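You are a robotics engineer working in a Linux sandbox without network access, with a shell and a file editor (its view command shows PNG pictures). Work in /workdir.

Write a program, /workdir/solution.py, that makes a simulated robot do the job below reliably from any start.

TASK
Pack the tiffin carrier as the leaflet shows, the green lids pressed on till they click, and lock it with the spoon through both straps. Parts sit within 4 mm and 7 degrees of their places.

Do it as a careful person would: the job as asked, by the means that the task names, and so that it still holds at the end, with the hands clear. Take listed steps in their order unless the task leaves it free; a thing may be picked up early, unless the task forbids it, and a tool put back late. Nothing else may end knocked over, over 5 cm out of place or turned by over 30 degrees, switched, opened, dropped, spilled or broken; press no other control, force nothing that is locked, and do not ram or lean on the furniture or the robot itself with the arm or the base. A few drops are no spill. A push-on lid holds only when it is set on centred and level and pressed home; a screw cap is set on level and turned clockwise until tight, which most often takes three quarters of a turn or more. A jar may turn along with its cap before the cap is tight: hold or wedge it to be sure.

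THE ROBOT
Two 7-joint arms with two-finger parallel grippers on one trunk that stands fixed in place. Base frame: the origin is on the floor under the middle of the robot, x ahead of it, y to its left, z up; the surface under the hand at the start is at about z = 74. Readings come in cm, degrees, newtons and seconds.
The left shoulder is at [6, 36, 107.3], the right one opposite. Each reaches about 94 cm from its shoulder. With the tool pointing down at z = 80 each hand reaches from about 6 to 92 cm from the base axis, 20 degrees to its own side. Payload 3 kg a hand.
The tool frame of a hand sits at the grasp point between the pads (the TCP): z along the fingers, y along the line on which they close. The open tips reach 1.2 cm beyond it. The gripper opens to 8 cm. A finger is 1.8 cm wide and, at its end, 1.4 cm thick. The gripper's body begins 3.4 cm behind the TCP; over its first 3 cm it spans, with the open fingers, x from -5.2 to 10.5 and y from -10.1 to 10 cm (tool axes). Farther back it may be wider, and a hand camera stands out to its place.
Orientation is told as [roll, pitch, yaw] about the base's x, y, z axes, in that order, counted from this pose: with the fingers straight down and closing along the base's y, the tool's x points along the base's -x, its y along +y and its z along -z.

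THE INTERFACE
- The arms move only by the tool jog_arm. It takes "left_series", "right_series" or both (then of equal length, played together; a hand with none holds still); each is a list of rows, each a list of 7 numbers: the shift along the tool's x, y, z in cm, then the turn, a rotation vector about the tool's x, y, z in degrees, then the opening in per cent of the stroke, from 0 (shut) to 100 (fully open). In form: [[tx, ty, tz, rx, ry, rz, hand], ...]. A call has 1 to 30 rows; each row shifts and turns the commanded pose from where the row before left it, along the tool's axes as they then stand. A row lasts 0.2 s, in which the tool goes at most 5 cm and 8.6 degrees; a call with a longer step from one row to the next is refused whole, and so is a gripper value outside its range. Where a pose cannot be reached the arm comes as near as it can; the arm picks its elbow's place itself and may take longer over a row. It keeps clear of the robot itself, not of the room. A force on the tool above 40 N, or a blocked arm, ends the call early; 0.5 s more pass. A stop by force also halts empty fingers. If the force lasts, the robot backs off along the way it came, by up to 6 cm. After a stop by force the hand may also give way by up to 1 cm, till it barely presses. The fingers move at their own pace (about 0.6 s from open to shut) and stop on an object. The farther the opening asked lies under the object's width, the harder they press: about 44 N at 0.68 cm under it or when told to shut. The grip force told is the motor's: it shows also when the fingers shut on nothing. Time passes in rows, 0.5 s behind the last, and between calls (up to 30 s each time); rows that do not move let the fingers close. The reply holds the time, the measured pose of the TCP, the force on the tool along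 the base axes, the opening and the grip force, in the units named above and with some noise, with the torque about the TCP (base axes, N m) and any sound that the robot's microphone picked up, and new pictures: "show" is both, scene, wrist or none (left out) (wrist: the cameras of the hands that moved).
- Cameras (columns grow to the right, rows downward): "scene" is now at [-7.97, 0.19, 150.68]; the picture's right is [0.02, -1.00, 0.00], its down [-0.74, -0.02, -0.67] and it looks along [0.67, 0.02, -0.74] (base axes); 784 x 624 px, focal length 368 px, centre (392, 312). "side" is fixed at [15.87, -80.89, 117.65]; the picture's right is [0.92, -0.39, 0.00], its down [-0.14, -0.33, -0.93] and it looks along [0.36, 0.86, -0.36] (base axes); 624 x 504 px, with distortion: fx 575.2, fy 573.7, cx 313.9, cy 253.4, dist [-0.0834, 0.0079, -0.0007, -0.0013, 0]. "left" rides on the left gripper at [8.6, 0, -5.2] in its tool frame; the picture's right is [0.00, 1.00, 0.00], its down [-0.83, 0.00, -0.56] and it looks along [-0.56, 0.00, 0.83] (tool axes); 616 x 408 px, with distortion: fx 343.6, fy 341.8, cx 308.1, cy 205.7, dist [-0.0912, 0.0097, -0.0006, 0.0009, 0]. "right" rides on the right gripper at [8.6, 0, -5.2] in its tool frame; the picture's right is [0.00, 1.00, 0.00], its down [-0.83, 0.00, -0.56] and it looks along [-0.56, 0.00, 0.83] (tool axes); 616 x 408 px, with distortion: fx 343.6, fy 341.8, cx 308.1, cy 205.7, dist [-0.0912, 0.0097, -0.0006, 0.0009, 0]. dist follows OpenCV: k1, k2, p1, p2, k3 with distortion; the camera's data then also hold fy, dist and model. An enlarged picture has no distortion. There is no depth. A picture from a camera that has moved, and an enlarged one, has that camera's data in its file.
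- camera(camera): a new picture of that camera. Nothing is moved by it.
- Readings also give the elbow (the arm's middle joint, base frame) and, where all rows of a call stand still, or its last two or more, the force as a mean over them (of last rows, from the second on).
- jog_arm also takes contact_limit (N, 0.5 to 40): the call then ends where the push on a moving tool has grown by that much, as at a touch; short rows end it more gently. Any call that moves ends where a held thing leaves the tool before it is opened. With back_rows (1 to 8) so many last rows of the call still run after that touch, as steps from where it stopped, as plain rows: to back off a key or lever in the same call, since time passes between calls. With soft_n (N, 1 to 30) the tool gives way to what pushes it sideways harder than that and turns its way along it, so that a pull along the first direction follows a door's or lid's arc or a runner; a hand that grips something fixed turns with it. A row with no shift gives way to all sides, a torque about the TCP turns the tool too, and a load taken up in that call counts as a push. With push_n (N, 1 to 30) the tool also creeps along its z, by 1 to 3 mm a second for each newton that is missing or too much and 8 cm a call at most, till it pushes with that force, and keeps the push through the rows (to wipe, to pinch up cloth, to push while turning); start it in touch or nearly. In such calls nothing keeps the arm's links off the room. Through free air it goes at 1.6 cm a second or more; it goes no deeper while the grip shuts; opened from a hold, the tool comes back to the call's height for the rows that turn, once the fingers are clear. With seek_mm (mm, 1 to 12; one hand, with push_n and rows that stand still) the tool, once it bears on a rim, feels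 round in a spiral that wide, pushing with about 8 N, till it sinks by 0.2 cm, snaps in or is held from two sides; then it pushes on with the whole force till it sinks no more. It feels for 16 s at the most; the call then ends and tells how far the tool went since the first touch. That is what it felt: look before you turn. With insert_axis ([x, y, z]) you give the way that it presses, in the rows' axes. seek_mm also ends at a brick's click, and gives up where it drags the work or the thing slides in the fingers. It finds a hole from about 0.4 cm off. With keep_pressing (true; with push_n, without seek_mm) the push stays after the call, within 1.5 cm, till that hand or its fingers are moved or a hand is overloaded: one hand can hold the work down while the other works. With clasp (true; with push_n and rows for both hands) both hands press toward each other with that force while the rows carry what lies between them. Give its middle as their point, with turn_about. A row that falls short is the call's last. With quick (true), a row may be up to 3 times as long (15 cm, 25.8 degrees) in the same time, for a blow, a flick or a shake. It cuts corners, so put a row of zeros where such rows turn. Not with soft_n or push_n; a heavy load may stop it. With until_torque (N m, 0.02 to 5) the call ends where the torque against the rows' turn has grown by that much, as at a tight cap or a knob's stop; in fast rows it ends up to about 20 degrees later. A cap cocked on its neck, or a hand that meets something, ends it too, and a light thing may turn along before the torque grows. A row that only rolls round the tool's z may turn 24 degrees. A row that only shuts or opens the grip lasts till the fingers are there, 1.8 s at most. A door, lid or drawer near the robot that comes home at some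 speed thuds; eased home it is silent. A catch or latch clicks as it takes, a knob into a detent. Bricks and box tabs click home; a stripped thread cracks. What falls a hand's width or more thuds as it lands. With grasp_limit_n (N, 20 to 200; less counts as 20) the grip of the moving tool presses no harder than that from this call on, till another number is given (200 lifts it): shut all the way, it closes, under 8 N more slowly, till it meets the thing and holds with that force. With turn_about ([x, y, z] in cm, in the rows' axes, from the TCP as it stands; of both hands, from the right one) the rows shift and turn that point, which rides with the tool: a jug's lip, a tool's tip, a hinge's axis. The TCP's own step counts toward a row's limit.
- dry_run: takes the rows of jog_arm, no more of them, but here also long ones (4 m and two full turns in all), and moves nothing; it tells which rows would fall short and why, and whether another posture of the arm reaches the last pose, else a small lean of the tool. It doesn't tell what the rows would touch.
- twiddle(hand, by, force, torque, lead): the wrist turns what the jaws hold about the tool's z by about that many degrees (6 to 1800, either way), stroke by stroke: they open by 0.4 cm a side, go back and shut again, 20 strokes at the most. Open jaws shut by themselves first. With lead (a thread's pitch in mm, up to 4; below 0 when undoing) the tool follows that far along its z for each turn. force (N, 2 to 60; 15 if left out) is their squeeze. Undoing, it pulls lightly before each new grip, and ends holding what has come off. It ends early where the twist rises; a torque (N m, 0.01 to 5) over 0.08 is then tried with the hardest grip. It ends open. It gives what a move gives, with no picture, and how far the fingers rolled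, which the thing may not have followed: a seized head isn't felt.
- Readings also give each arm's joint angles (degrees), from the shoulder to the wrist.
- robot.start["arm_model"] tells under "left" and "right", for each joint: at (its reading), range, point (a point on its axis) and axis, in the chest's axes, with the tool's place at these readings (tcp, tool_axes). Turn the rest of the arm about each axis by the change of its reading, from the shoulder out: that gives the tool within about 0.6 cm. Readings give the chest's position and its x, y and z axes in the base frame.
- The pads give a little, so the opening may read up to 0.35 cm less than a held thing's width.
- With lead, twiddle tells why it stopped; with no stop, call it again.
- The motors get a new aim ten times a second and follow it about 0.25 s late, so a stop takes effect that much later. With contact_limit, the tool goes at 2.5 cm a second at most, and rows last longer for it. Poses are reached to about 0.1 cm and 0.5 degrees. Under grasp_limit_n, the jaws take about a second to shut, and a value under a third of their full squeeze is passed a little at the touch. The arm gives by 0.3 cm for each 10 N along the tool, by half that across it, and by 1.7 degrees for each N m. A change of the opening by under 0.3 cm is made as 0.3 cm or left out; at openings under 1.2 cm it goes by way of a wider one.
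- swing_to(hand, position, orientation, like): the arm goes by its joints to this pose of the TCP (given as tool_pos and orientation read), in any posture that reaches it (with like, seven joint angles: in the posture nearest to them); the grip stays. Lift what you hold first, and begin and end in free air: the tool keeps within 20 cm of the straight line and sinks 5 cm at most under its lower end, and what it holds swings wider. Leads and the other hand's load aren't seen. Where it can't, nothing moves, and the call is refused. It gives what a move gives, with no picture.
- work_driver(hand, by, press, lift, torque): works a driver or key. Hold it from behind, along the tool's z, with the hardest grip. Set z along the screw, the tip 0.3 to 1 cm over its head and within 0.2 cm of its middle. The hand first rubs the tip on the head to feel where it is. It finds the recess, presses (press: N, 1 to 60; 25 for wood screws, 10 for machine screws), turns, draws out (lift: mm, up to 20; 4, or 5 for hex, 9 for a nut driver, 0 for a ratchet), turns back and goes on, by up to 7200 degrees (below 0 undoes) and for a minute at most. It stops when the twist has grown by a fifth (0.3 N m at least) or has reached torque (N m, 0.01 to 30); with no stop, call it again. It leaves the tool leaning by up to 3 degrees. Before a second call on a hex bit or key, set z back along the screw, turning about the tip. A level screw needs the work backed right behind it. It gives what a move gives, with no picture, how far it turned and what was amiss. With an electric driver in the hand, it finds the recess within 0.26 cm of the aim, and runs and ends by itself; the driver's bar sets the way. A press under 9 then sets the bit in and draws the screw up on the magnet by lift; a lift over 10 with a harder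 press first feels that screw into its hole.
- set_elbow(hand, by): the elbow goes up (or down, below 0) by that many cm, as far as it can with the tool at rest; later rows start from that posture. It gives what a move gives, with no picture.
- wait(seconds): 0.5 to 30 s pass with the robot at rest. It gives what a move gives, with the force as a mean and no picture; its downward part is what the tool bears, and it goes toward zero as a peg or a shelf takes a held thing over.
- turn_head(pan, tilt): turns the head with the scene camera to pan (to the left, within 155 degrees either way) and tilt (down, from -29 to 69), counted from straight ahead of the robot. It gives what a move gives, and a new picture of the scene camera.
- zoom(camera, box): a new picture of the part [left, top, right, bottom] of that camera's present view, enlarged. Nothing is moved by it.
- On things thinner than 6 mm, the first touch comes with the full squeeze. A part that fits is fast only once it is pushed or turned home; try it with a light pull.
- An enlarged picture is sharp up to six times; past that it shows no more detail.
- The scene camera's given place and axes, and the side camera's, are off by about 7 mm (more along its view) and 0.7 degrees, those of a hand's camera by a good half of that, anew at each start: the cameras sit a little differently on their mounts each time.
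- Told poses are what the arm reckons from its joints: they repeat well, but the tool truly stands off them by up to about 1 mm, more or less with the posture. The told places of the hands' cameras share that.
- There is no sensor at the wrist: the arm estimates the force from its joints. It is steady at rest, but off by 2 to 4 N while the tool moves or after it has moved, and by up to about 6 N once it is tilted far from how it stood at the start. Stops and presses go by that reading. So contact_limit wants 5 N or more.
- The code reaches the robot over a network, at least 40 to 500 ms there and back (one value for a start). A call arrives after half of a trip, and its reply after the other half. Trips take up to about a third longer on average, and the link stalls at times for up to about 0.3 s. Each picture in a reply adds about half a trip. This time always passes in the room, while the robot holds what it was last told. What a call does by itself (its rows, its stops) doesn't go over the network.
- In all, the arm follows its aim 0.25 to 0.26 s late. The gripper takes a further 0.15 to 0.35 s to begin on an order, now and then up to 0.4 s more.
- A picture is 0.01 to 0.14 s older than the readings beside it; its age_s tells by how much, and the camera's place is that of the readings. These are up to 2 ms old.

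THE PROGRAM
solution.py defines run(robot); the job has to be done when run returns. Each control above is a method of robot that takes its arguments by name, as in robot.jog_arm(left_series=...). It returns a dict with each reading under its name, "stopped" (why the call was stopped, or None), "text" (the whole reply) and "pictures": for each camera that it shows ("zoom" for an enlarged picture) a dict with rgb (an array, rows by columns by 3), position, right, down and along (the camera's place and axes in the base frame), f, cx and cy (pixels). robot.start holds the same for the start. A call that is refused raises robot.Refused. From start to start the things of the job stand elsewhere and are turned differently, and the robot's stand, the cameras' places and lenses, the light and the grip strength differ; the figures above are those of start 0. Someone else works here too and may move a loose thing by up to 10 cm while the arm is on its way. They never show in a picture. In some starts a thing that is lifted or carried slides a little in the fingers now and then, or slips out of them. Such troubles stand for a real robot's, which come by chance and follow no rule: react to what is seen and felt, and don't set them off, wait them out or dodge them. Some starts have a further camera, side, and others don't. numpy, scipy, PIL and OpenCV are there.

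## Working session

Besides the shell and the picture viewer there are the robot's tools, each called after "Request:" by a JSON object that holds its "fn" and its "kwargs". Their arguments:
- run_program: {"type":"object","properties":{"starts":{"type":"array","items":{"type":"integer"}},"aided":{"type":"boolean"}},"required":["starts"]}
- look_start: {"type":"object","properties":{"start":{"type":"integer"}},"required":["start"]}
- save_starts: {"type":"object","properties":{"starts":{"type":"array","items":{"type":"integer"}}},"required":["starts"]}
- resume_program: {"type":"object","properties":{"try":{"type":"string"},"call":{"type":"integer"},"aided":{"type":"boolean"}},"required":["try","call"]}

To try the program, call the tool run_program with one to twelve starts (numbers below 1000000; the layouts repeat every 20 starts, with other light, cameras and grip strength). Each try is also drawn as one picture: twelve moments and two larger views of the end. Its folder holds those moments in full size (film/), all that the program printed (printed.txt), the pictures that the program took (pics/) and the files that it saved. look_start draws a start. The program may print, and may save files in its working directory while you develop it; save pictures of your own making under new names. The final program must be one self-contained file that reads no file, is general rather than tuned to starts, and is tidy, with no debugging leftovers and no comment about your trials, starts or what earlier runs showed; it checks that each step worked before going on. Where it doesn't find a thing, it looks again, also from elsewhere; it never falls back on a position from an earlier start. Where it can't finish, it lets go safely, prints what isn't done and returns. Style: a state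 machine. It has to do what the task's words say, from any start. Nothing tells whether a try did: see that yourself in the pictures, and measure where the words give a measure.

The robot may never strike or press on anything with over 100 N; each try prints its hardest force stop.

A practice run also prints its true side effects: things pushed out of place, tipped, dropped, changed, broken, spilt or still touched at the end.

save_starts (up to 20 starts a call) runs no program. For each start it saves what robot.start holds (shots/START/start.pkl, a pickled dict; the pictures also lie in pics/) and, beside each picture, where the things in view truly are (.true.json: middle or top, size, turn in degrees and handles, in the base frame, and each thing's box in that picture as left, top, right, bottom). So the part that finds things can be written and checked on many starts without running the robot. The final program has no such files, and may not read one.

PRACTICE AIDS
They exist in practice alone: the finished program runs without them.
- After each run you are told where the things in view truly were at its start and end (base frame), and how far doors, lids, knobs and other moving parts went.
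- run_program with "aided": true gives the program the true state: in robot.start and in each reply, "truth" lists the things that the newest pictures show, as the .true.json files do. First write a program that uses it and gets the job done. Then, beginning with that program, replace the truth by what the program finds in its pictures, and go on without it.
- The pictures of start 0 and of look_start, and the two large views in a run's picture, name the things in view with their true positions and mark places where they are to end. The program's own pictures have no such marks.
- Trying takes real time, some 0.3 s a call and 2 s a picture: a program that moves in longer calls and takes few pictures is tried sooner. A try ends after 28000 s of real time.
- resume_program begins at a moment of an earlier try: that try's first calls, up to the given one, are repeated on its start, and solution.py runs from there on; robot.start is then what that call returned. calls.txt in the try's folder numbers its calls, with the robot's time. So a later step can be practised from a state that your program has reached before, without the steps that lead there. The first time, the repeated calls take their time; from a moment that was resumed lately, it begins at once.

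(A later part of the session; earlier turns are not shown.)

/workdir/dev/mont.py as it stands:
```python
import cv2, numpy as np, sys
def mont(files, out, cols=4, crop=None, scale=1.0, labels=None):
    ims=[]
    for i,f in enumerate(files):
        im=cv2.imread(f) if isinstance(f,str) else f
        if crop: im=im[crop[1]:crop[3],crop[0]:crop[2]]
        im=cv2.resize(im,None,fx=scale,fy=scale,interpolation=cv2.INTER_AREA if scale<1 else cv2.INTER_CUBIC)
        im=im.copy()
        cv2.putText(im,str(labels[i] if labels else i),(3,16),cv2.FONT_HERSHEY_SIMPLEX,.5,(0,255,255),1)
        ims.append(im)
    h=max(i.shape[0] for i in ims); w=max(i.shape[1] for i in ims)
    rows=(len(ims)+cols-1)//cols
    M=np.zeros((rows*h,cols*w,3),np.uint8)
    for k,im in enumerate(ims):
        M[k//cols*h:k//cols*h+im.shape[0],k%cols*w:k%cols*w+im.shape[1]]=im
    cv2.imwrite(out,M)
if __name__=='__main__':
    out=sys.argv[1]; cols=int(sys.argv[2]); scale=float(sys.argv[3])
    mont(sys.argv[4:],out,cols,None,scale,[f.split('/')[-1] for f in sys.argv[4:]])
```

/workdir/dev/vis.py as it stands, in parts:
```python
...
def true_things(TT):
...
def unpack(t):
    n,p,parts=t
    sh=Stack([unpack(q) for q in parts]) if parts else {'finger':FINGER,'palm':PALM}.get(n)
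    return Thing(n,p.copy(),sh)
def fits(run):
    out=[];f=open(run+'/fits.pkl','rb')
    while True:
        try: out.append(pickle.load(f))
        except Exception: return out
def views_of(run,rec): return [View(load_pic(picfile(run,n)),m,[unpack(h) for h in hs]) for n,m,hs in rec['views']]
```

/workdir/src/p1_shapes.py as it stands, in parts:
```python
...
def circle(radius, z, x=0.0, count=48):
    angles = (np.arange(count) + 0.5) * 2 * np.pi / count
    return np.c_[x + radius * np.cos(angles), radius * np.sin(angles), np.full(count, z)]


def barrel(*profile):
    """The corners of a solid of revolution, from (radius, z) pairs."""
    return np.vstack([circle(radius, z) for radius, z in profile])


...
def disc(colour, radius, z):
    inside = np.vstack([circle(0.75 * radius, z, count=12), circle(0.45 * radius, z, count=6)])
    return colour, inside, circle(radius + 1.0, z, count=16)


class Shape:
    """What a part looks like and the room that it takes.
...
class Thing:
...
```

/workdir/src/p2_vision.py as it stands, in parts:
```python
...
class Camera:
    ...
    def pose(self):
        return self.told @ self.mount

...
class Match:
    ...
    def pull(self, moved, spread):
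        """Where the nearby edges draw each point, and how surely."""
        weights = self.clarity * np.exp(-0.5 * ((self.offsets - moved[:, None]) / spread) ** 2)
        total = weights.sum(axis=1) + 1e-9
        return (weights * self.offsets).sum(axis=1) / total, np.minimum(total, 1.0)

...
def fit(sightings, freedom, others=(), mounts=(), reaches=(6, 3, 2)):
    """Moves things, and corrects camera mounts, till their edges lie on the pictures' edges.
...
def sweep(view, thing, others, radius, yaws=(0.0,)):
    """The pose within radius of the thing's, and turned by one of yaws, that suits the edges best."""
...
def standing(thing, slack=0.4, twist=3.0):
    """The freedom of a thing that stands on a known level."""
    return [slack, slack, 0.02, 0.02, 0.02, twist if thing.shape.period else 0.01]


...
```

```bash
cd /workdir && sed -n '44,400p' runs/016_start0/log.txt | grep -v "^   loc.*\(idli\|handle\|spoon\|tiffin lid\)" | cut -c1-150 | head -290
```

```text
   loc p20l carrier L0.76 q0.76 n342 d [-0.02,0.07,-0.0] 0.5 err[-0.02,-0.01,-0.01] yaw-0.1 
#56 t=146 cpu=26 LOWER rice tin
   feel -0.02 miss 0.06 F [0.0, 1.1, -3.4]
   feel 0.02 miss 0.07 F [-0.2, -0.4, -1.9]
#60 t=160 cpu=26 RELEASE rice tin
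   grip 1.6 1.56 0.0 F [-0.6, -0.7, 0.5]
#63 t=168 cpu=26 INSPECT rice tin
   loc p21l carrier L0.59 q0.59 n403 d [0.02,-0.02,0.0] -0.4 err[-0.04,-0.03,-0.01] yaw-0.5 
   free ['p21l'] rice tin L0.84 d [-0.1,0.03,-0.09] [-0.5,0.2,-0.0] err[-0.04,-0.03,-0.1] yaw-0.5
#65 t=171 cpu=27 CHOOSE inner plate
   plan right take 0.0 put 2.1 [63.9,-34.5,74.4] yaw 90 place [-0.11,0.06,3.2] 30
#65 t=171 cpu=28 APPROACH inner plate
   loc p22r inner plate L0.87 q0.87 n105 d [0.08,-0.03,0.01] -0.0 err[-0.02,-0.06,0.01] 
   loc p22r green lid L0.61 q0.61 n47 d [0.68,-0.32,-0.4] -0.0 err[-0.03,-0.17,-0.0] 
   loc p23r inner plate L0.91 q0.91 n216 d [0.05,0.03,-0.07] 0.0 err[0.03,-0.03,-0.06] 
#71 t=189 cpu=28 GRASP inner plate
   feel 0.03 miss 0.04 F [-0.5, -1.1, 3.7]
   grip 0.0 0.0 34.1 F [-0.2, -1.4, 4.5]
   grip 3.4 3.4 0.5 F [0.2, -1.4, 4.4]
#79 t=209 cpu=28 CHOOSE inner plate
   plan right take 0.0 put 2.1 [64.0,-34.5,74.3] yaw 90 place [-0.11,0.06,3.2] 30
#79 t=209 cpu=28 APPROACH inner plate
   loc p24r inner plate L0.02 q0.09 n106 d [1.19,-1.43,0.06] 0.0 err[5.81,-3.86,-0.0] NOT FOUND
   find p24r inner plate [59.4,-32.1] err[0.04,-0.04,0.01] [0.86,0.18,0.17,0.15]
   loc p24r green lid L0.56 q0.56 n47 d [0.01,-0.01,0.0] -0.0 err[-0.02,-0.17,-0.0] 
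#81 t=212 cpu=29 CHOOSE inner plate
   plan right take 0.0 put 2.1 [59.4,-32.1,74.4] yaw 0 place [-0.11,0.06,3.2] 30
#81 t=212 cpu=29 APPROACH inner plate
   loc p25r inner plate L0.87 q0.87 n105 d [0.04,0.05,-0.0] -0.0 err[0.08,0.01,0.01] 
   loc p26r inner plate L0.90 q0.90 n216 d [0.02,-0.06,-0.07] 0.0 err[0.1,-0.05,-0.07] 
#86 t=223 cpu=30 GRASP inner plate
   feel 0.06 miss 0.07 F [-0.9, -1.4, 4.4]
   grip 0.0 1.63 44.5 F [-0.6, -1.3, 4.6]
#92 t=236 cpu=30 LIFT inner plate
#93 t=238 cpu=30 CARRY inner plate
   free ['p27r'] inner plate L0.60 d [0.11,-0.01,-0.12] [-0.0,-0.6,0.0] err[0.09,-0.12,-0.2]
   loc p27r carrier L0.63 q0.63 n651 d [-0.08,0.11,-0.0] -0.2 err[0.05,0.07,-0.01] yaw-0.7 
#95 t=244 cpu=30 ALIGN inner plate
   free ['p28r'] inner plate L0.65 d [0.04,0.03,0.0] [0.1,-0.1,0.0] err[0.15,-0.12,-0.14]
   loc p28r carrier L0.59 q0.59 n573 d [0.18,0.05,-0.01] 0.6 err[0.15,-0.09,-0.03] yaw-0.1 
#104 t=260 cpu=31 LOWER inner plate
   feel 0.06 miss 0.09 F [0.3, -0.8, 1.6]
   free ['p29r'] inner plate L0.76 d [-0.03,-0.03,-0.03] [-0.4,-1.2,-0.0] err[0.18,-0.15,-0.2]
   loc p29r carrier L0.60 q0.60 n820 d [0.02,-0.03,-0.12] -0.2 err[0.13,-0.12,-0.15] yaw-0.4 
   feel 0.01 miss 0.05 F [-0.1, -1.5, 1.6]
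#110 t=275 cpu=31 RELEASE inner plate
   grip 2.4 2.41 0.0 F [-0.1, -1.4, 1.9]
#113 t=283 cpu=31 INSPECT inner plate
   loc p30r carrier L0.54 q0.54 n744 d [0.0,0.01,0.14] 0.1 err[0.14,-0.12,-0.01] yaw-0.2 
   free ['p30r'] inner plate L0.81 d [0.0,0.07,-0.01] [-1.4,1.6,0.0] err[0.22,-0.16,-0.02]
#115 t=286 cpu=32 CHOOSE empty tin
   plan left take 0.0 put 0.0 [63.7,20.7,74.4] yaw -77 place [0.0,0.0,5.0] 0
#115 t=286 cpu=32 APPROACH empty tin
   loc p31l empty tin L0.70 q0.70 n467 d [0.01,0.17,-0.0] -0.2 err[-0.07,-0.03,0.0] yaw0.2 
   loc p31l carrier L0.64 q0.64 n521 d [-0.36,-0.22,0.01] -0.3 err[-0.17,0.17,0.0] yaw-0.5 
   loc p32l empty tin L0.67 q0.67 n780 d [0.02,-0.06,-0.07] 0.0 err[-0.12,-0.06,-0.07] yaw0.2 
#122 t=305 cpu=33 GRASP empty tin
   feel -0.03 miss 0.06 F [-0.7, -0.3, 0.1]
   grip 0.0 0.34 44.2 F [-0.4, -0.1, 0.6]
#127 t=316 cpu=33 LIFT empty tin
#128 t=318 cpu=33 CARRY empty tin
   free ['p33l'] empty tin L0.40 d [0.2,-0.03,-0.11] [0.0,-1.1,-1.8] err[0.01,-0.16,-0.09] yaw-0.5
   loc p33l carrier L0.67 q0.67 n708 d [0.16,0.08,-0.01] -0.1 err[-0.05,0.04,-0.01] yaw-0.6 
#130 t=322 cpu=33 ALIGN empty tin
   free ['p34l'] empty tin L0.55 d [0.01,0.01,0.07] [0.1,1.0,0.5] err[-0.03,-0.09,0.1] yaw0.1 TILT1
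   loc p34l carrier L0.63 q0.63 n495 d [0.07,-0.05,0.01] -0.0 err[-0.07,-0.04,0.0] yaw-0.6 
#139 t=338 cpu=34 LOWER empty tin
   feel 0.02 miss 0.05 F [0.4, 0.0, 0.0]
   feel -0.02 miss 0.08 F [0.9, -0.1, -0.2]
#142 t=350 cpu=34 RELEASE empty tin
   grip 1.6 1.63 0.2 F [0.7, 0.0, 0.4]
#145 t=357 cpu=34 INSPECT empty tin
   loc p35l carrier L0.50 q0.50 n600 d [-0.16,0.02,-0.01] 0.1 err[-0.09,0.12,-0.01] yaw-0.5 
   free ['p35l'] empty tin L0.67 d [-0.15,0.04,0.1] [-0.3,1.1,-0.2] err[-0.09,0.16,0.09] yaw-0.7
#147 t=360 cpu=34 CHOOSE chutney pot
   plan right take 0.0 put 5.6 [50.3,-22.2,74.4] yaw -45 place [-2.56,0.05,5.6] 15
#147 t=360 cpu=35 APPROACH chutney pot
   loc p36r chutney pot L0.74 q0.74 n81 d [0.08,-0.06,0.0] -0.0 err[0.1,-0.07,0.0] 
   loc p36r chutney pot L0.77 q0.77 n81 d [0.12,-0.09,0.0] 0.0 err[0.14,-0.11,-0.0] 
   loc p36r green lid L0.62 q0.62 n51 d [0.19,-0.11,-0.0] -0.0 err[0.13,-0.14,-0.0] 
   loc p37r chutney pot L0.65 q0.65 n159 d [-0.02,-0.03,-0.0] -0.0 err[0.09,-0.11,-0.0] 
#153 t=378 cpu=36 GRASP chutney pot
   feel 0.02 miss 0.03 F [-0.4, -0.1, 2.5]
   grip 3.6 3.91 17.2 F [0.0, -0.4, 3.0]
#158 t=389 cpu=36 LIFT chutney pot
#159 t=391 cpu=36 CARRY chutney pot
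   free ['p38r'] chutney pot L0.54 d [0.48,0.07,-0.55] [1.1,-0.6,0.0] err[0.32,-0.54,-0.56]
   loc p38r carrier L0.54 q0.54 n1014 d [0.1,0.18,-0.02] -0.2 err[0.11,0.06,-0.03] yaw-0.7 
#161 t=396 cpu=36 ALIGN chutney pot
   free ['p39r'] chutney pot L0.53 d [-0.03,-0.03,-0.04] [1.1,-1.5,-0.0] err[0.31,-0.51,-0.54]
   loc p39r carrier L0.46 q0.46 n952 d [-0.02,-0.07,-0.02] 0.3 err[0.04,0.07,-0.04] yaw-0.4 
#170 t=412 cpu=37 LOWER chutney pot
   feel -0.00 miss 0.06 F [-0.8, 0.2, 1.6]
   free ['p40r'] chutney pot L0.47 d [0.79,-0.16,-0.67] [0.1,-5.3,-1.4] err[0.61,-1.27,-1.26]
   loc p40r carrier L0.42 q0.42 n864 d [-0.02,0.01,-0.05] 0.4 err[0.04,0.09,-0.1] yaw0.0 
#173 t=420 cpu=37 UNJAM chutney pot
#174 t=426 cpu=37 ALIGN chutney pot
   free ['p41r'] chutney pot L0.53 d [-0.76,0.19,0.66] [1.3,-1.2,0.0] err[0.35,-0.54,-0.61]
   loc p41r carrier L0.47 q0.47 n906 d [-0.01,0.01,0.06] -0.7 err[0.05,0.1,-0.03] yaw-0.7 
   free ['p42r'] chutney pot L0.57 d [-0.33,-0.01,0.23] [-0.5,-0.2,-0.0] err[0.18,-0.25,-0.39]
   loc p42r carrier L0.48 q0.48 n928 d [0.02,-0.01,-0.01] 0.2 err[0.04,0.07,-0.04] yaw-0.5 
   free ['p43r'] chutney pot L0.57 d [-0.01,-0.01,0.03] [-0.5,-0.3,-0.0] err[0.18,-0.27,-0.32]
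   loc p43r carrier L0.47 q0.47 n950 d [0.01,0.01,-0.01] -0.0 err[0.06,0.06,-0.05] yaw-0.5 
#184 t=440 cpu=39 LOWER chutney pot
   feel -0.04 miss 0.07 F [0.3, 0.0, 1.2]
   free ['p44r'] chutney pot L0.48 d [-0.21,0.07,0.19] [0.2,1.1,0.6] err[0.09,-0.07,-0.14]
   loc p44r carrier L0.46 q0.46 n892 d [0.07,-0.03,-0.11] 0.2 err[0.04,-0.01,-0.15] yaw-0.3 
   feel -0.03 miss 0.06 F [0.5, -0.2, 0.9]
#191 t=458 cpu=40 RELEASE chutney pot
   grip 4.35 4.32 0.0 F [0.7, 0.2, 0.8]
#194 t=466 cpu=40 INSPECT chutney pot
   loc p45r carrier L0.58 q0.58 n1085 d [0.01,0.07,0.13] -0.5 err[0.11,-0.0,-0.02] yaw-0.9 
   free ['p45r'] chutney pot L0.60 d [-0.15,-0.17,0.23] [1.9,-1.4,-0.0] err[0.02,0.03,0.22]
#196 t=468 cpu=40 CHOOSE chutney pot
   plan right take 0.2 put 5.2 [50.4,-14.8,74.4] yaw 105 place [2.54,0.04,5.6] 165
#196 t=468 cpu=41 APPROACH chutney pot
   travel miss 0.05 [45.0,-14.0,103.0] [-2.0,-18.0,34.0,143.0,-1.0,50.0,-73.0]
   loc p46r chutney pot L0.75 q0.75 n80 d [-0.17,0.02,-0.0] 0.0 err[-0.03,-0.1,-0.0] 
   loc p46r green lid L0.67 q0.67 n51 d [-0.16,0.04,-0.0] 0.0 err[-0.03,-0.1,-0.0] 
   loc p46r carrier L0.52 q0.52 n709 d [0.17,-0.17,0.02] -0.4 err[-0.02,-0.21,-0.0] yaw-1.2 
   loc p47r chutney pot L0.64 q0.64 n160 d [-0.02,0.03,-0.01] -0.0 err[-0.05,-0.07,-0.01] 
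#201 t=483 cpu=42 GRASP chutney pot
   feel 0.03 miss 0.06 F [-0.7, -0.8, 2.4]
   grip 3.6 3.88 17.0 F [-0.8, -0.7, 2.3]
#207 t=495 cpu=42 LIFT chutney pot
#208 t=498 cpu=42 CARRY chutney pot
   travel miss 0.12 [62.0,3.0,103.0] [10.0,32.0,34.0,86.0,-30.0,72.0,-37.0]
   free ['p48r'] chutney pot L0.56 d [0.22,-0.06,-0.39] [0.3,-0.9,-0.0] err[0.11,0.19,-0.32]
   loc p48r carrier L0.55 q0.55 n1038 d [-0.29,0.08,-0.02] 0.4 err[-0.0,0.09,-0.02] yaw-0.8 
#210 t=502 cpu=42 ALIGN chutney pot
   travel miss 0.05 [62.0,-2.0,97.0] [4.0,30.0,35.0,98.0,-31.0,62.0,-37.0]
   free ['p49r'] chutney pot L0.66 d [0.01,-0.03,-0.01] [0.6,-0.7,0.0] err[0.1,0.21,-0.35]
   loc p49r carrier L0.55 q0.55 n942 d [0.05,0.07,0.01] 0.0 err[0.08,0.06,-0.01] yaw-0.8 
#217 t=514 cpu=43 LOWER chutney pot
   feel 0.06 miss 0.07 F [-1.5, 0.4, 1.7]
   free ['p50r'] chutney pot L0.66 d [0.08,-0.01,-0.06] [0.4,-1.2,0.0] err[0.13,0.29,-0.46] TILT1
   loc p50r carrier L0.52 q0.52 n717 d [0.03,0.01,-0.06] -0.3 err[0.09,0.03,-0.06] yaw-1.1 
   feel -0.01 miss 0.07 F [-1.5, -0.4, 1.8]
#225 t=533 cpu=44 RELEASE chutney pot
   grip 4.35 4.39 0.0 F [-0.6, -0.7, 1.0]
#228 t=541 cpu=44 INSPECT chutney pot
   travel miss 0.09 [62.0,3.0,103.0] [10.0,32.0,35.0,85.0,-30.0,73.0,-37.0]
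   loc p51r carrier L0.55 q0.55 n1040 d [0.21,0.18,0.03] 2.8 err[0.11,-0.03,-0.04] yaw-0.2 
   free ['p51r'] chutney pot L0.66 d [-0.16,0.04,-0.04] [-0.9,-0.8,-0.0] err[0.05,-0.12,-0.08]
#230 t=543 cpu=44 CHOOSE green lid
   plan right take 0.7 put 5.0 [73.5,-24.1,74.0] yaw -15 place [2.7,-0.01,7.8] 180
#230 t=543 cpu=45 APPROACH green lid
   loc p52r green lid L0.75 q0.75 n52 d [0.09,0.08,-0.0] 0.0 err[0.07,-0.09,-0.0] 
   loc p53r green lid L0.63 q0.63 n110 d [-0.08,0.06,-0.01] -0.0 err[-0.01,-0.03,-0.01] 
#235 t=556 cpu=45 GRASP green lid
   feel 0.04 miss 0.05 F [0.9, -0.9, 1.6]
   grip 4.3 4.56 17.3 F [0.8, -0.9, 0.5]
#241 t=568 cpu=45 LIFT green lid
#242 t=571 cpu=45 CARRY green lid
   travel miss 0.25 [68.0,3.0,103.0] [15.0,43.0,34.0,66.0,-36.0,84.0,-58.0]
   free ['p54r'] green lid L0.74 d [-0.04,-0.0,-0.12] [0.1,0.6,0.0] err[0.05,-0.1,-0.24]
   loc p54r carrier L0.54 q0.54 n1172 d [-0.04,0.02,0.0] 0.2 err[0.12,0.02,-0.04] yaw-0.0 
#244 t=577 cpu=46 ALIGN green lid
   travel miss 0.04 [63.0,-2.0,95.0] [6.0,34.0,34.0,94.0,-35.0,67.0,-53.0]
   free ['p55r'] green lid L0.68 d [0.06,0.04,0.03] [0.3,0.9,0.0] err[-0.03,-0.03,-0.21]
   loc p55r carrier L0.51 q0.51 n898 d [0.11,-0.02,0.02] -0.7 err[0.13,-0.09,-0.02] yaw-0.8 
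#250 t=588 cpu=47 LOWER green lid
   feel -0.00 miss 0.09 F [-0.2, -1.2, 1.5]
   free ['p56r'] green lid L0.52 d [-0.02,-0.04,-0.01] [-0.6,0.0,-0.0] err[0.06,-0.03,-0.23]
   loc p56r carrier L0.43 q0.43 n819 d [-0.04,0.0,-0.06] -0.3 err[0.12,-0.05,-0.07] yaw-1.1 
   feel 0.07 miss 0.08 F [-1.4, -1.2, 1.8]
#258 t=605 cpu=48 RELEASE green lid
   grip 5.0 5.03 0.1 F [-1.6, -1.1, 1.8]
#261 t=613 cpu=48 INSPECT green lid
   travel miss 0.11 [58.0,-2.0,103.0] [2.0,22.0,40.0,101.0,-28.0,72.0,-54.0]
   loc p57r carrier L0.53 q0.53 n916 d [0.07,-0.07,0.05] 0.4 err[0.07,-0.14,-0.02] yaw-0.7 
   free ['p57r'] green lid L0.69 d [0.11,0.04,-0.2] [-1.3,0.4,0.0] err[0.05,-0.15,-0.22]
#263 t=615 cpu=48 PRESS green lid
   travel miss 0.07 [63.0,-3.0,96.0] [6.0,34.0,33.0,93.0,-31.0,70.0,-42.0]
   feel -0.06 miss 0.08 F [-2.4, 0.2, 1.9]
     #271 jog_arm stopped in row 11 (right hand): the force on the tool changed by as much as was asked; the ['heard: snap'] F [-0.7, 0.1, 3.0] [62.61
#273 t=642 cpu=49 INSPECT green lid
   travel miss 0.04 [58.0,-2.0,103.0] [3.0,21.0,39.0,101.0,-28.0,71.0,-54.0]
   loc p58r carrier L0.53 q0.53 n919 d [-0.03,-0.01,-0.0] -0.0 err[0.05,-0.12,-0.02] yaw-0.7 
   free ['p58r'] green lid L0.69 d [0.11,0.04,-0.22] [-1.0,0.3,0.0] err[0.03,-0.12,-0.24]
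#275 t=645 cpu=49 CHOOSE green lid
   plan right take 2.5 put 4.7 [58.1,-14.8,74.4] yaw -45 place [-2.66,-0.17,7.8] 0
#275 t=645 cpu=50 APPROACH green lid
   loc p59r green lid L0.64 q0.64 n52 d [0.08,0.05,0.0] -0.0 err[0.05,-0.06,-0.0] 
   loc p59r carrier L0.56 q0.56 n1081 d [0.11,0.08,-0.02] 0.2 err[0.16,-0.2,-0.04] yaw-0.5 
   loc p60r green lid L0.71 q0.71 n110 d [-0.01,0.01,-0.02] 0.0 err[0.04,-0.04,-0.02] 
#280 t=659 cpu=51 GRASP green lid
   feel 0.05 miss 0.08 F [-0.4, 0.1, 2.1]
   grip 4.3 4.56 17.2 F [-0.4, 0.0, 2.0]
#285 t=670 cpu=51 LIFT green lid
#286 t=673 cpu=51 CARRY green lid
   free ['p61r'] green lid L0.70 d [0.12,-0.02,-0.22] [0.2,0.4,0.0] err[0.02,-0.08,-0.23]
   loc p61r carrier L0.57 q0.57 n1141 d [-0.02,-0.02,0.03] 0.1 err[0.13,-0.18,-0.02] yaw-0.4 
#288 t=676 cpu=51 ALIGN green lid
   free ['p62r'] green lid L0.60 d [-0.03,-0.03,-0.0] [0.6,-0.5,0.0] err[0.09,-0.1,-0.22]
   loc p62r carrier L0.51 q0.51 n952 d [-0.07,0.02,-0.03] 0.1 err[0.13,-0.11,-0.05] yaw-0.3 
#295 t=690 cpu=52 LOWER green lid
   feel -0.01 miss 0.08 F [0.3, -0.2, 2.4]
   free ['p63r'] green lid L0.56 d [0.52,-0.14,-0.13] [0.1,0.0,0.0] err[0.07,-0.69,-0.39]
   loc p63r carrier L0.48 q0.48 n841 d [0.02,0.03,0.01] 0.4 err[0.16,-0.12,-0.03] yaw0.1 
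     #302 jog_arm stopped in row 6 (right hand): the force on the tool changed by as much as was asked; the  [] F [0.5, -0.8, 1.4] [61.32, 2.33, 84.89
     #303 jog_arm stopped in row 4 (right hand): the force on the tool changed by as much as was asked; the  [] F [0.3, -0.7, 1.9] [61.32, 2.33, 84.88
   feel 0.44 miss 0.44 F [0.3, -0.7, 1.9]
#303 t=707 cpu=53 UNJAM green lid
#304 t=712 cpu=53 ALIGN green lid
   free ['p64r'] green lid L0.36 d [-0.99,0.18,0.16] [-0.0,24.5,-0.1] err[-0.0,0.23,1.28] TILT29
#308 t=717 cpu=53 SET_ASIDE green lid
   feel 0.05 miss 0.10 F [-1.1, 1.6, 4.1]
   grip 6.0 6.05 0.0 F [-0.4, 0.3, 1.3]
#314 t=736 cpu=53 CHOOSE green lid
   plan right take 3.0 put 4.6 [58.1,-14.7,74.4] yaw -45 place [-2.66,-0.17,7.8] 0
#314 t=736 cpu=53 APPROACH green lid
   loc p65r green lid L0.67 q0.67 n52 d [-0.75,0.19,0.02] 0.0 err[0.04,-0.07,-0.0] 
   loc p65r carrier L0.55 q0.55 n1083 d [0.02,-0.05,0.01] -1.2 err[0.12,-0.15,-0.02] yaw-1.1 
   loc p66r green lid L0.71 q0.71 n110 d [-0.04,0.01,-0.02] -0.0 err[0.02,-0.04,-0.02] 
#319 t=745 cpu=55 GRASP green lid
   feel 0.03 miss 0.06 F [-0.5, -0.5, 0.8]
   grip 4.3 4.56 17.9 F [-0.6, -0.2, 0.7]
#325 t=758 cpu=55 LIFT green lid
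#326 t=760 cpu=55 CARRY green lid
   free ['p67r'] green lid L0.71 d [0.08,-0.04,-0.23] [-0.1,0.2,0.0] err[0.08,-0.12,-0.23]
   loc p67r carrier L0.56 q0.56 n1133 d [-0.01,-0.01,0.01] 0.6 err[0.11,-0.14,-0.02] yaw-0.5 
#328 t=764 cpu=55 ALIGN green lid
   free ['p68r'] green lid L0.61 d [0.04,0.03,0.01] [0.4,-0.6,0.0] err[0.1,-0.16,-0.24] TILT1
   loc p68r carrier L0.48 q0.48 n955 d [-0.08,0.04,-0.01] 0.1 err[0.13,-0.05,-0.02] yaw-0.5 
#337 t=780 cpu=56 LOWER green lid
   feel -0.02 miss 0.06 F [0.1, 1.0, 2.3]
   free ['p69r'] green lid L0.43 d [-0.03,0.04,-0.21] [-1.0,0.1,-0.0] err[0.09,-0.11,-0.46] TILT1
   loc p69r carrier L0.45 q0.45 n846 d [-0.02,-0.03,-0.04] -0.0 err[0.1,-0.04,-0.06] yaw-0.5 
   feel -0.01 miss 0.06 F [1.0, 0.5, 2.0]
#345 t=797 cpu=57 RELEASE green lid
   grip 5.0 4.96 0.0 F [0.7, 0.5, 2.0]
#348 t=805 cpu=57 INSPECT green lid
   loc p70r carrier L0.48 q0.48 n924 d [0.02,-0.03,0.05] 0.1 err[0.08,-0.07,-0.01] yaw-0.5 
   free ['p70r'] green lid L0.58 d [-0.17,0.11,0.02] [0.2,-1.4,-0.0] err[0.12,-0.07,0.31] TILT9
#350 t=808 cpu=58 PRESS green lid
   feel 0.01 miss 0.03 F [0.1, -0.5, 2.3]
     #358 jog_arm  ['heard: snap'] F [-1.5, -0.7, 9.9] [61.06, 3.05, 84.26]
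#360 t=834 cpu=58 INSPECT green lid
   loc p71r carrier L0.48 q0.48 n932 d [-0.12,-0.04,-0.0] 0.8 err[0.0,0.03,-0.01] yaw0.3 
   free ['p71r'] green lid L0.53 d [-0.06,0.27,-0.09] [-0.0,0.1,0.0] err[0.2,-0.04,-0.1]
#362 t=838 cpu=59 CHOOSE empty tin
   plan left take 0.0 put 0.0 [46.9,37.5,74.4] yaw -93 place [0.0,0.0,9.6] 0
#362 t=838 cpu=59 APPROACH empty tin
   loc p72l empty tin L0.60 q0.60 n467 d [0.03,0.05,-0.01] -0.3 err[0.02,0.03,-0.0] yaw-0.2 
   loc p73l empty tin L0.71 q0.71 n773 d [-0.07,0.05,-0.08] -0.0 err[-0.04,-0.04,-0.08] yaw-0.2 
#368 t=855 cpu=60 GRASP empty tin
   feel -0.06 miss 0.06 F [0.8, 0.3, 0.5]
   grip 0.0 0.34 44.2 F [0.1, 0.6, 0.6]
#372 t=865 cpu=60 LIFT empty tin
#373 t=867 cpu=60 CARRY empty tin
   free ['p74l'] empty tin L0.74 d [0.13,-0.03,-0.07] [0.2,-0.2,0.7] err[-0.03,-0.16,-0.05] yaw0.1
   loc p74l carrier L0.56 q0.56 n949 d [-0.07,-0.14,0.01] -0.1 err[-0.15,0.05,-0.0] yaw0.3 
#375 t=872 cpu=60 ALIGN empty tin
   free ['p75l'] empty tin L0.72 d [-0.01,-0.05,0.03] [-0.0,0.0,-0.0] err[-0.04,-0.12,-0.07] yaw-0.5 TILT1
   loc p75l carrier L0.44 q0.44 n645 d [0.15,0.04,-0.01] -1.0 err[-0.06,-0.08,-0.01] yaw-0.7 
#382 t=885 cpu=61 LOWER empty tin
   feel -0.10 miss 0.11 F [-0.3, 0.5, -0.3]
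   feel 0.03 miss 0.07 F [0.4, 0.8, -0.5]
#385 t=895 cpu=61 RELEASE empty tin
   grip 1.6 1.63 0.0 F [0.5, 0.7, -0.2]
#388 t=902 cpu=61 INSPECT empty tin
   loc p76l carrier L0.46 q0.46 n615 d [-0.2,0.07,0.01] 0.3 err[-0.05,0.13,-0.01] yaw-0.4 
   free ['p76l'] empty tin L0.67 d [0.02,-0.01,-0.05] [-0.3,0.1,-0.6] err[-0.06,0.0,-0.05] yaw0.0
#390 t=905 cpu=62 CHOOSE idli
   plan right take 0.0 put 7.0 [51.8,-29.7,74.4] yaw 60 place [-2.53,0.03,10.2] 0
#390 t=905 cpu=63 APPROACH idli
   travel miss 0.26 [32.0,62.0,108.0] [-10.0,-38.0,-31.0,149.0,-20.0,67.0,-28.0]
#396 t=923 cpu=63 GRASP idli
   feel 0.05 miss 0.10 F [0.1, -0.5, 1.3]
     #402 jog_arm stopped in row 3 (right hand): the held thing left the tool; the commanded pose is now the [] F [0.2, -0.5, 1.4] [52.14, -29.39, 76.
   grip 4.25 3.81 23.8 F [0.2, -0.5, 1.4]
   grip 6.0 6.02 0.2 F [0.1, -0.5, 1.3]
#404 t=942 cpu=63 CHOOSE idli
   plan right take 0.0 put 7.0 [51.9,-29.8,74.4] yaw 60 place [-2.53,0.03,10.2] 0
#404 t=942 cpu=64 APPROACH idli
#409 t=950 cpu=64 GRASP idli
   feel -0.01 miss 0.06 F [-0.1, 0.0, 1.5]
   grip 4.25 4.22 0.0 F [-0.1, 0.0, 1.5]
   grip 6.0 6.02 0.0 F [-0.1, 0.0, 1.5]
#417 t=970 cpu=64 CHOOSE idli
   plan right take 0.0 put 7.0 [52.0,-29.8,74.4] yaw 60 place [-2.53,0.03,10.2] 0
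#417 t=970 cpu=65 APPROACH idli
#422 t=978 cpu=65 GRASP idli
   feel -0.06 miss 0.08 F [-0.5, -0.6, 4.1]
   grip 4.25 4.22 0.1 F [-0.6, -0.4, 4.3]
   grip 6.0 6.02 0.0 F [-0.5, -0.3, 4.3]
#430 t=997 cpu=65 CHOOSE idli
   plan right take 0.0 put 7.0 [51.9,-29.8,74.4] yaw 60 place [-2.53,0.03,10.2] 0
#430 t=997 cpu=66 APPROACH idli
```

```bash
cd /workdir && grep -n "" runs/016_start1/log.txt | grep -v "loc.*\(idli\|handle\|spoon\|tiffin lid\)" | sed -n '20,400p' | grep -v "feel\|RELEASE\|LIFT" | cut -c1-140 | sed -n '/CHOOSE chutney/,$p' | head -90; python3 dev/show.py 016_start0 1.5 p38r p40r p63r p64r
```

```text
111:#132 t=287 cpu=34 CHOOSE chutney pot
112:   plan right take 0.1 put 4.7 [71.6,-34.5,74.0] yaw -90 place [2.58,-0.02,5.6] 165
113:#132 t=287 cpu=35 APPROACH chutney pot
114:   travel miss 0.32 [32.0,62.0,108.0] [-34.0,-33.0,-10.0,148.0,-6.0,64.0,-40.0]
115:   travel miss 0.19 [72.0,-35.0,103.0] [-27.0,28.0,31.0,90.0,-4.0,71.0,94.0]
116:   loc p33r chutney pot L0.85 q0.85 n79 d [0.15,0.04,-0.0] -0.0 err[0.14,0.07,-0.0] 
117:   loc p34r chutney pot L0.73 q0.73 n158 d [0.02,0.06,-0.01] 0.0 err[0.16,0.13,-0.01] 
118:#138 t=303 cpu=35 GRASP chutney pot
120:   grip 3.6 3.89 18.5 F [-0.3, 0.2, 1.3]
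122:#143 t=313 cpu=35 CARRY chutney pot
123:   travel miss 0.06 [57.0,3.0,103.0] [-1.0,17.0,41.0,111.0,-19.0,48.0,-121.0]
124:   free ['p35r'] chutney pot L0.61 d [0.2,-0.07,-0.19] [-0.6,0.1,0.0] err[-0.13,0.13,-0.18]
125:   loc p35r carrier L0.63 q0.63 n1020 d [-0.02,0.07,-0.01] -0.5 err[-0.05,0.04,-0.02] yaw-0.4 
126:#147 t=325 cpu=36 ALIGN chutney pot
127:   travel miss 0.06 [57.0,-2.0,97.0] [-4.0,17.0,38.0,120.0,-21.0,38.0,-122.0]
128:   free ['p36r'] chutney pot L0.57 d [0.03,-0.01,-0.05] [-0.4,-0.5,0.0] err[-0.11,0.1,-0.24]
129:   loc p36r carrier L0.63 q0.63 n1017 d [0.06,-0.02,-0.01] -0.2 err[0.01,0.03,-0.03] yaw-0.6 
130:#156 t=337 cpu=37 LOWER chutney pot
132:   free ['p37r'] chutney pot L0.58 d [0.14,-0.01,-0.08] [-0.9,-0.9,0.0] err[-0.25,0.17,-0.31] TILT1
133:   loc p37r carrier L0.63 q0.63 n822 d [-0.02,0.01,-0.01] -0.0 err[-0.01,0.04,-0.04] yaw-0.6 
136:   grip 4.35 4.39 0.1 F [1.8, -0.1, -1.2]
137:#166 t=358 cpu=37 INSPECT chutney pot
138:   travel miss 0.10 [52.0,-2.0,103.0] [-6.0,2.0,44.0,126.0,-7.0,42.0,-129.0]
139:   loc p38r carrier L0.62 q0.62 n1008 d [0.21,0.15,0.03] 2.1 err[0.08,0.11,-0.01] yaw0.5 
140:   free ['p38r'] chutney pot L0.69 d [-0.14,0.08,-0.03] [-1.0,-0.9,-0.0] err[0.07,0.02,-0.04]
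141:#168 t=361 cpu=38 CHOOSE chutney pot
142:   plan right take 0.2 put 4.7 [45.3,-19.6,74.4] yaw 105 place [-2.52,0.05,5.6] -15
143:#168 t=361 cpu=38 APPROACH chutney pot
144:   travel miss 0.13 [45.0,-14.0,103.0] [-10.0,-20.0,41.0,143.0,3.0,50.0,-76.0]
145:   loc p39r chutney pot L0.77 q0.77 n82 d [-0.04,-0.02,-0.0] 0.0 err[0.0,0.09,-0.0] 
146:   loc p39r green lid L0.68 q0.68 n54 d [-0.05,-0.03,-0.0] -0.0 err[-0.04,0.03,-0.0] 
147:   loc p39r carrier L0.58 q0.58 n873 d [-0.04,-0.11,0.03] -0.7 err[0.06,-0.01,0.01] yaw-0.2 
148:   travel miss 0.08 [45.0,-19.0,85.0] [-22.0,7.0,44.0,152.0,-39.0,24.0,-48.0]
149:   loc p40r chutney pot L0.74 q0.74 n157 d [0.0,0.02,-0.01] 0.0 err[0.0,0.11,-0.01] 
150:#173 t=370 cpu=39 GRASP chutney pot
152:   grip 3.6 3.88 18.5 F [0.9, -0.4, -1.8]
154:#180 t=383 cpu=39 CARRY chutney pot
155:   travel miss 0.07 [53.0,-8.0,103.0] [-22.0,16.0,56.0,111.0,-11.0,72.0,47.0]
156:   free ['p41r'] chutney pot L0.48 d [0.01,-0.04,-0.18] [-1.9,-0.0,0.0] err[0.08,-0.01,-0.17]
157:   loc p41r carrier L0.56 q0.56 n1001 d [0.09,0.12,-0.01] -0.4 err[0.13,0.13,-0.0] yaw-0.7 
158:#182 t=388 cpu=39 ALIGN chutney pot
159:   travel miss 0.04 [53.0,-3.0,97.0] [-13.0,27.0,52.0,108.0,-20.0,67.0,57.0]
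160:   free ['p42r'] chutney pot L0.49 d [-0.02,0.04,0.04] [-1.2,0.0,0.0] err[0.1,0.04,-0.14]
161:   loc p42r carrier L0.53 q0.53 n926 d [-0.05,0.02,0.0] 1.0 err[0.08,0.15,0.0] yaw0.3 
162:#188 t=396 cpu=40 LOWER chutney pot
164:   free ['p43r'] chutney pot L0.64 d [0.15,0.01,-0.1] [-2.1,-0.6,-0.0] err[0.26,0.05,-0.28] TILT1
165:   loc p43r carrier L0.51 q0.51 n747 d [-0.12,0.02,-0.07] -0.3 err[-0.04,0.15,-0.06] yaw0.0 
168:   grip 4.35 4.37 0.1 F [-0.3, -0.5, -0.1]
169:#199 t=419 cpu=41 INSPECT chutney pot
170:   travel miss 0.04 [58.0,-3.0,103.0] [-10.0,31.0,52.0,93.0,-21.0,79.0,54.0]
171:   loc p44r carrier L0.60 q0.60 n1067 d [0.01,-0.15,0.05] 0.1 err[-0.01,0.01,-0.01] yaw0.1 
172:   free ['p44r'] chutney pot L0.75 d [-0.07,0.1,-0.09] [-0.3,-0.3,0.0] err[0.02,0.15,-0.1]
173:#201 t=421 cpu=41 CHOOSE green lid
174:   plan right take 0.2 put 5.9 [53.4,-30.1,74.4] yaw -180 place [2.72,-0.18,7.8] 180
175:#201 t=421 cpu=42 APPROACH green lid
176:   travel miss 0.12 [53.0,-30.0,103.0] [-141.0,19.0,148.0,147.0,-22.0,36.0,-156.0]
177:   loc p45r green lid L0.77 q0.77 n53 d [-0.02,-0.06,-0.0] 0.0 err[0.0,0.02,-0.0] 
178:   loc p45r green lid L0.58 q0.58 n50 d [0.12,-0.03,0.0] 0.0 err[0.08,0.0,-0.0] 
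182:   travel miss 0.07 [53.0,-30.0,84.0] [-143.0,-14.0,158.0,150.0,35.0,3.0,-199.0]
183:   loc p46r green lid L0.76 q0.76 n109 d [0.08,0.05,0.0] 0.0 err[0.09,0.07,0.0] 
184:#207 t=435 cpu=42 GRASP green lid
185:#211 t=443 cpu=42 CHOOSE green lid
186:   plan right take 0.2 put 5.9 [53.5,-30.1,74.4] yaw -180 place [2.72,-0.18,7.8] 180
187:#211 t=443 cpu=43 APPROACH green lid
188:   travel miss 0.06 [53.0,-30.0,103.0] [-140.0,19.0,147.0,147.0,-22.0,36.0,-157.0]
189:   loc p47r green lid L0.77 q0.77 n53 d [-0.08,-0.01,-0.0] -0.0 err[0.01,0.06,-0.0] 
190:   loc p47r green lid L0.58 q0.58 n50 d [0.0,0.05,-0.0] -0.0 err[0.09,0.05,-0.0] 
194:   travel miss 0.10 [53.0,-30.0,84.0] [-142.0,-14.0,156.0,150.0,32.0,3.0,-196.0]
195:   loc p48r green lid L0.78 q0.78 n109 d [0.07,0.0,0.01] -0.0 err[0.08,0.06,0.0] 
196:#217 t=451 cpu=43 GRASP green lid
197:#221 t=458 cpu=43 CHOOSE green lid
198:   plan right take 0.2 put 5.9 [53.5,-30.1,74.4] yaw -180 place [2.72,-0.18,7.8] 180
199:#221 t=458 cpu=44 APPROACH green lid
200:   travel miss 0.04 [53.0,-30.0,103.0] [-143.0,18.0,150.0,147.0,-19.0,36.0,-159.0]
201:   loc p49r green lid L0.77 q0.77 n53 d [-0.07,-0.05,-0.01] -0.0 err[0.02,0.0,-0.0] 
202:   loc p49r green lid L0.58 q0.58 n50 d [0.01,-0.08,0.0] 0.0 err[0.09,-0.02,-0.0] 
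206:   travel miss 0.16 [53.0,-30.0,84.0] [-141.0,-15.0,156.0,149.0,38.0,3.0,-200.0]
207:   loc p50r green lid L0.81 q0.81 n109 d [0.06,0.05,0.0] 0.0 err[0.08,0.05,-0.0] 
208:#227 t=466 cpu=44 GRASP green lid
209:#231 t=473 cpu=44 CHOOSE green lid
210:   plan right take 0.2 put 5.9 [53.5,-30.1,74.4] yaw -180 place [2.72,-0.18,7.8] 180
211:#231 t=473 cpu=45 APPROACH green lid
212:   travel miss 0.07 [53.0,-30.0,103.0] [-143.0,18.0,150.0,147.0,-19.0,36.0,-159.0]
213:   loc p51r green lid L0.77 q0.77 n53 d [-0.08,-0.01,-0.0] -0.0 err[0.0,0.04,-0.0] 
214:   loc p51r green lid L0.60 q0.60 n50 d [-0.04,0.05,0.0] 0.0 err[0.06,0.03,-0.0] 
218:   travel miss 0.06 [53.0,-30.0,84.0] [-141.0,-15.0,156.0,150.0,33.0,3.0,-197.0]
219:   loc p52r green lid L0.77 q0.77 n109 d [0.07,0.01,0.0] 0.0 err[0.07,0.05,0.0] 
220:#237 t=481 cpu=45 GRASP green lid
221:#241 t=488 cpu=45 CHOOSE green lid
222:   plan right take 0.2 put 5.9 [53.5,-30.2,74.4] yaw -180 place [2.72,-0.18,7.8] 180
(2688, 1016, 3)
```

```bash
cd /workdir && python3 dev/show.py 016_start0 2.5 p38r:chutney p40r:chutney p63r:green p64r:green p37r:chutney p61r:green
```

```text
(940, 1497, 3)
```

View /tmp/show.png

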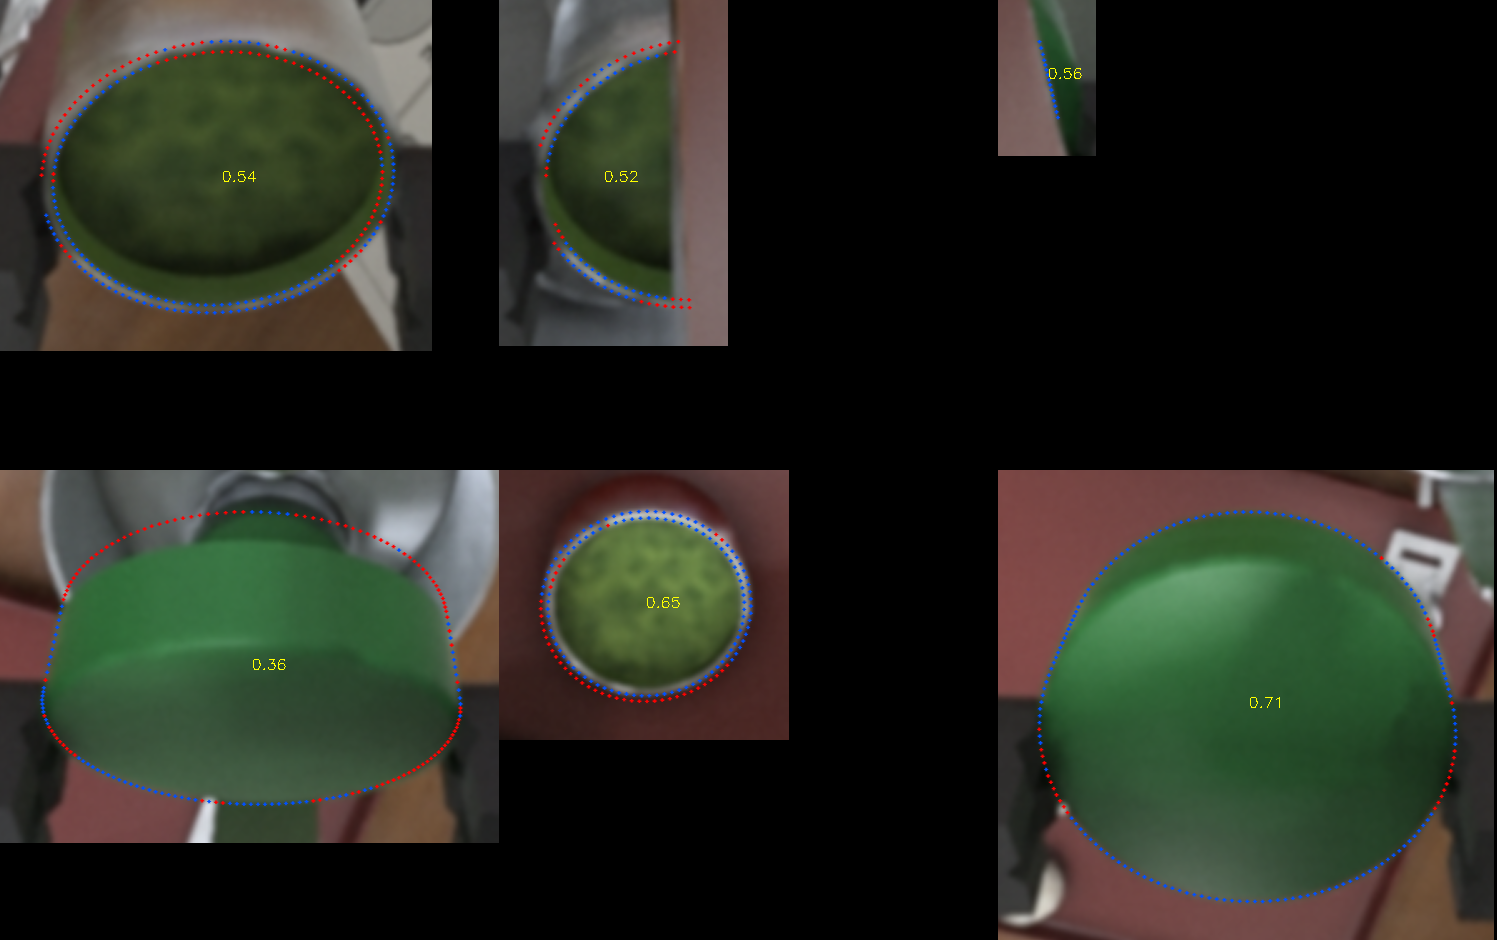

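```bash
cd /workdir && cat > /tmp/rad.py <<'EOF'
import sys; sys.path.insert(0,'/workdir/dev')
from vis import *
for run,names in (('016_start0',['p37r','p47r','p38r','p39r','p48r','p49r']),('016_start1',['p34r','p40r','p35r','p36r','p41r','p42r'])):
  run='/workdir/runs/'+run; R=fits(run)
  for n in names:
    r=[r for r in R if r['views'][0][0]==n and r['thing'][0]=='chutney pot'][0]
    v=views_of(run,r)[0]; t=unpack(r['thing'])
    T=min([x for x in true_things(r['truth']) if x.name=='chutney pot'],key=lambda x:np.linalg.norm(x.pose[:3,3]-t.pose[:3,3]))
    # centre from a single ring fit at the true height
    best=[]
    for rad in np.arange(1.7,2.12,0.02):
        sh=Shape(loops=[circle(rad,2.6)],solids=[barrel((2,0),(2,2.6))],blob=disc('lime',1.9,2.6))
        q=Thing('x',T.pose.copy(),sh); q.pose=sweep(v,q,(),0.3); m=fit([(v,q)],{q:standing(q)},(),(),(3,2))[0]
        w=m.pull(np.zeros(m.count),0.6)[1].mean(); best.append(w)
    print(n,' '.join('%2d'%(100*b) for b in best))
print('    ',' '.join('%2d'%(100*r%100+.5) for r in np.arange(1.7,2.12,0.02)))
EOF
python3 /tmp/rad.py; sed -n '396,404p' runs/016_start0/calls.txt | cut -c1-400; grep -rn "left the tool" runs/0*/printed.txt | head -5 | cut -c1-400
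```

```text
p37r 32 44 48 79 85 64 48 48 64 53 44 64 83 76 51 41 33 25 30 25 28 27
p47r 31 38 49 81 87 66 39 49 61 53 51 62 80 76 52 46 37 33 32 30 28 27
p38r 22 33 42 55 62 56 44 49 47 40 32 28 20 17 20 21 23 23 23 23 22 21
p39r 24 28 36 48 60 58 49 47 47 42 29 30 25 25 23 22 23 23 23 13 13 14
p48r 28 29 30 44 60 63 55 44 46 41 31 26 27 23 18 26 19 19 19 18 10 11
p49r 30 35 40 63 71 66 51 57 54 50 39 39 37 28 24 18 16 18 17 23 22 17
p34r 31 32 34 41 57 92 93 61 65 71 66 78 89 73 37 44 40 34 26 26 31 31
p40r 31 28 33 39 51 88 90 63 67 71 56 74 93 83 45 39 33 29 26 22 27 28
p35r 42 48 27 27 31 56 70 64 63 63 54 48 43 42 39 35 27 21 19 24 26 24
p36r 22 21 22 29 47 67 72 61 52 41 41 24 19 29 27 24 28 17 18 17 18 19
p41r 39 44 27 15 28 43 59 54 60 53 41 29 23 34 31 32 28 25 21 19 18 18
p42r 39 45 46 23 34 43 61 60 60 58 45 42 23 32 34 32 30 24 20 22 21 21
     70 72 74 76 78 80 82 84 86 88 90 92 94 96 98  0  2  4  6  8 10 12
396 923.4 s camera
397 925.8 s jog_arm
398 927.4 s jog_arm
399 929.0 s jog_arm
400 931.1 s jog_arm
401 933.6 s jog_arm
402 935.5 s jog_arm
403 937.5 s jog_arm
404 942.5 s jog_arm
runs/009_start0/printed.txt:24:right grip 55.00000000000001 4.42 2.1 [0.9, 0.1, 2.0] stopped in row 4 (right hand): the held thing left the tool; the commanded pose is now the measured one
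```

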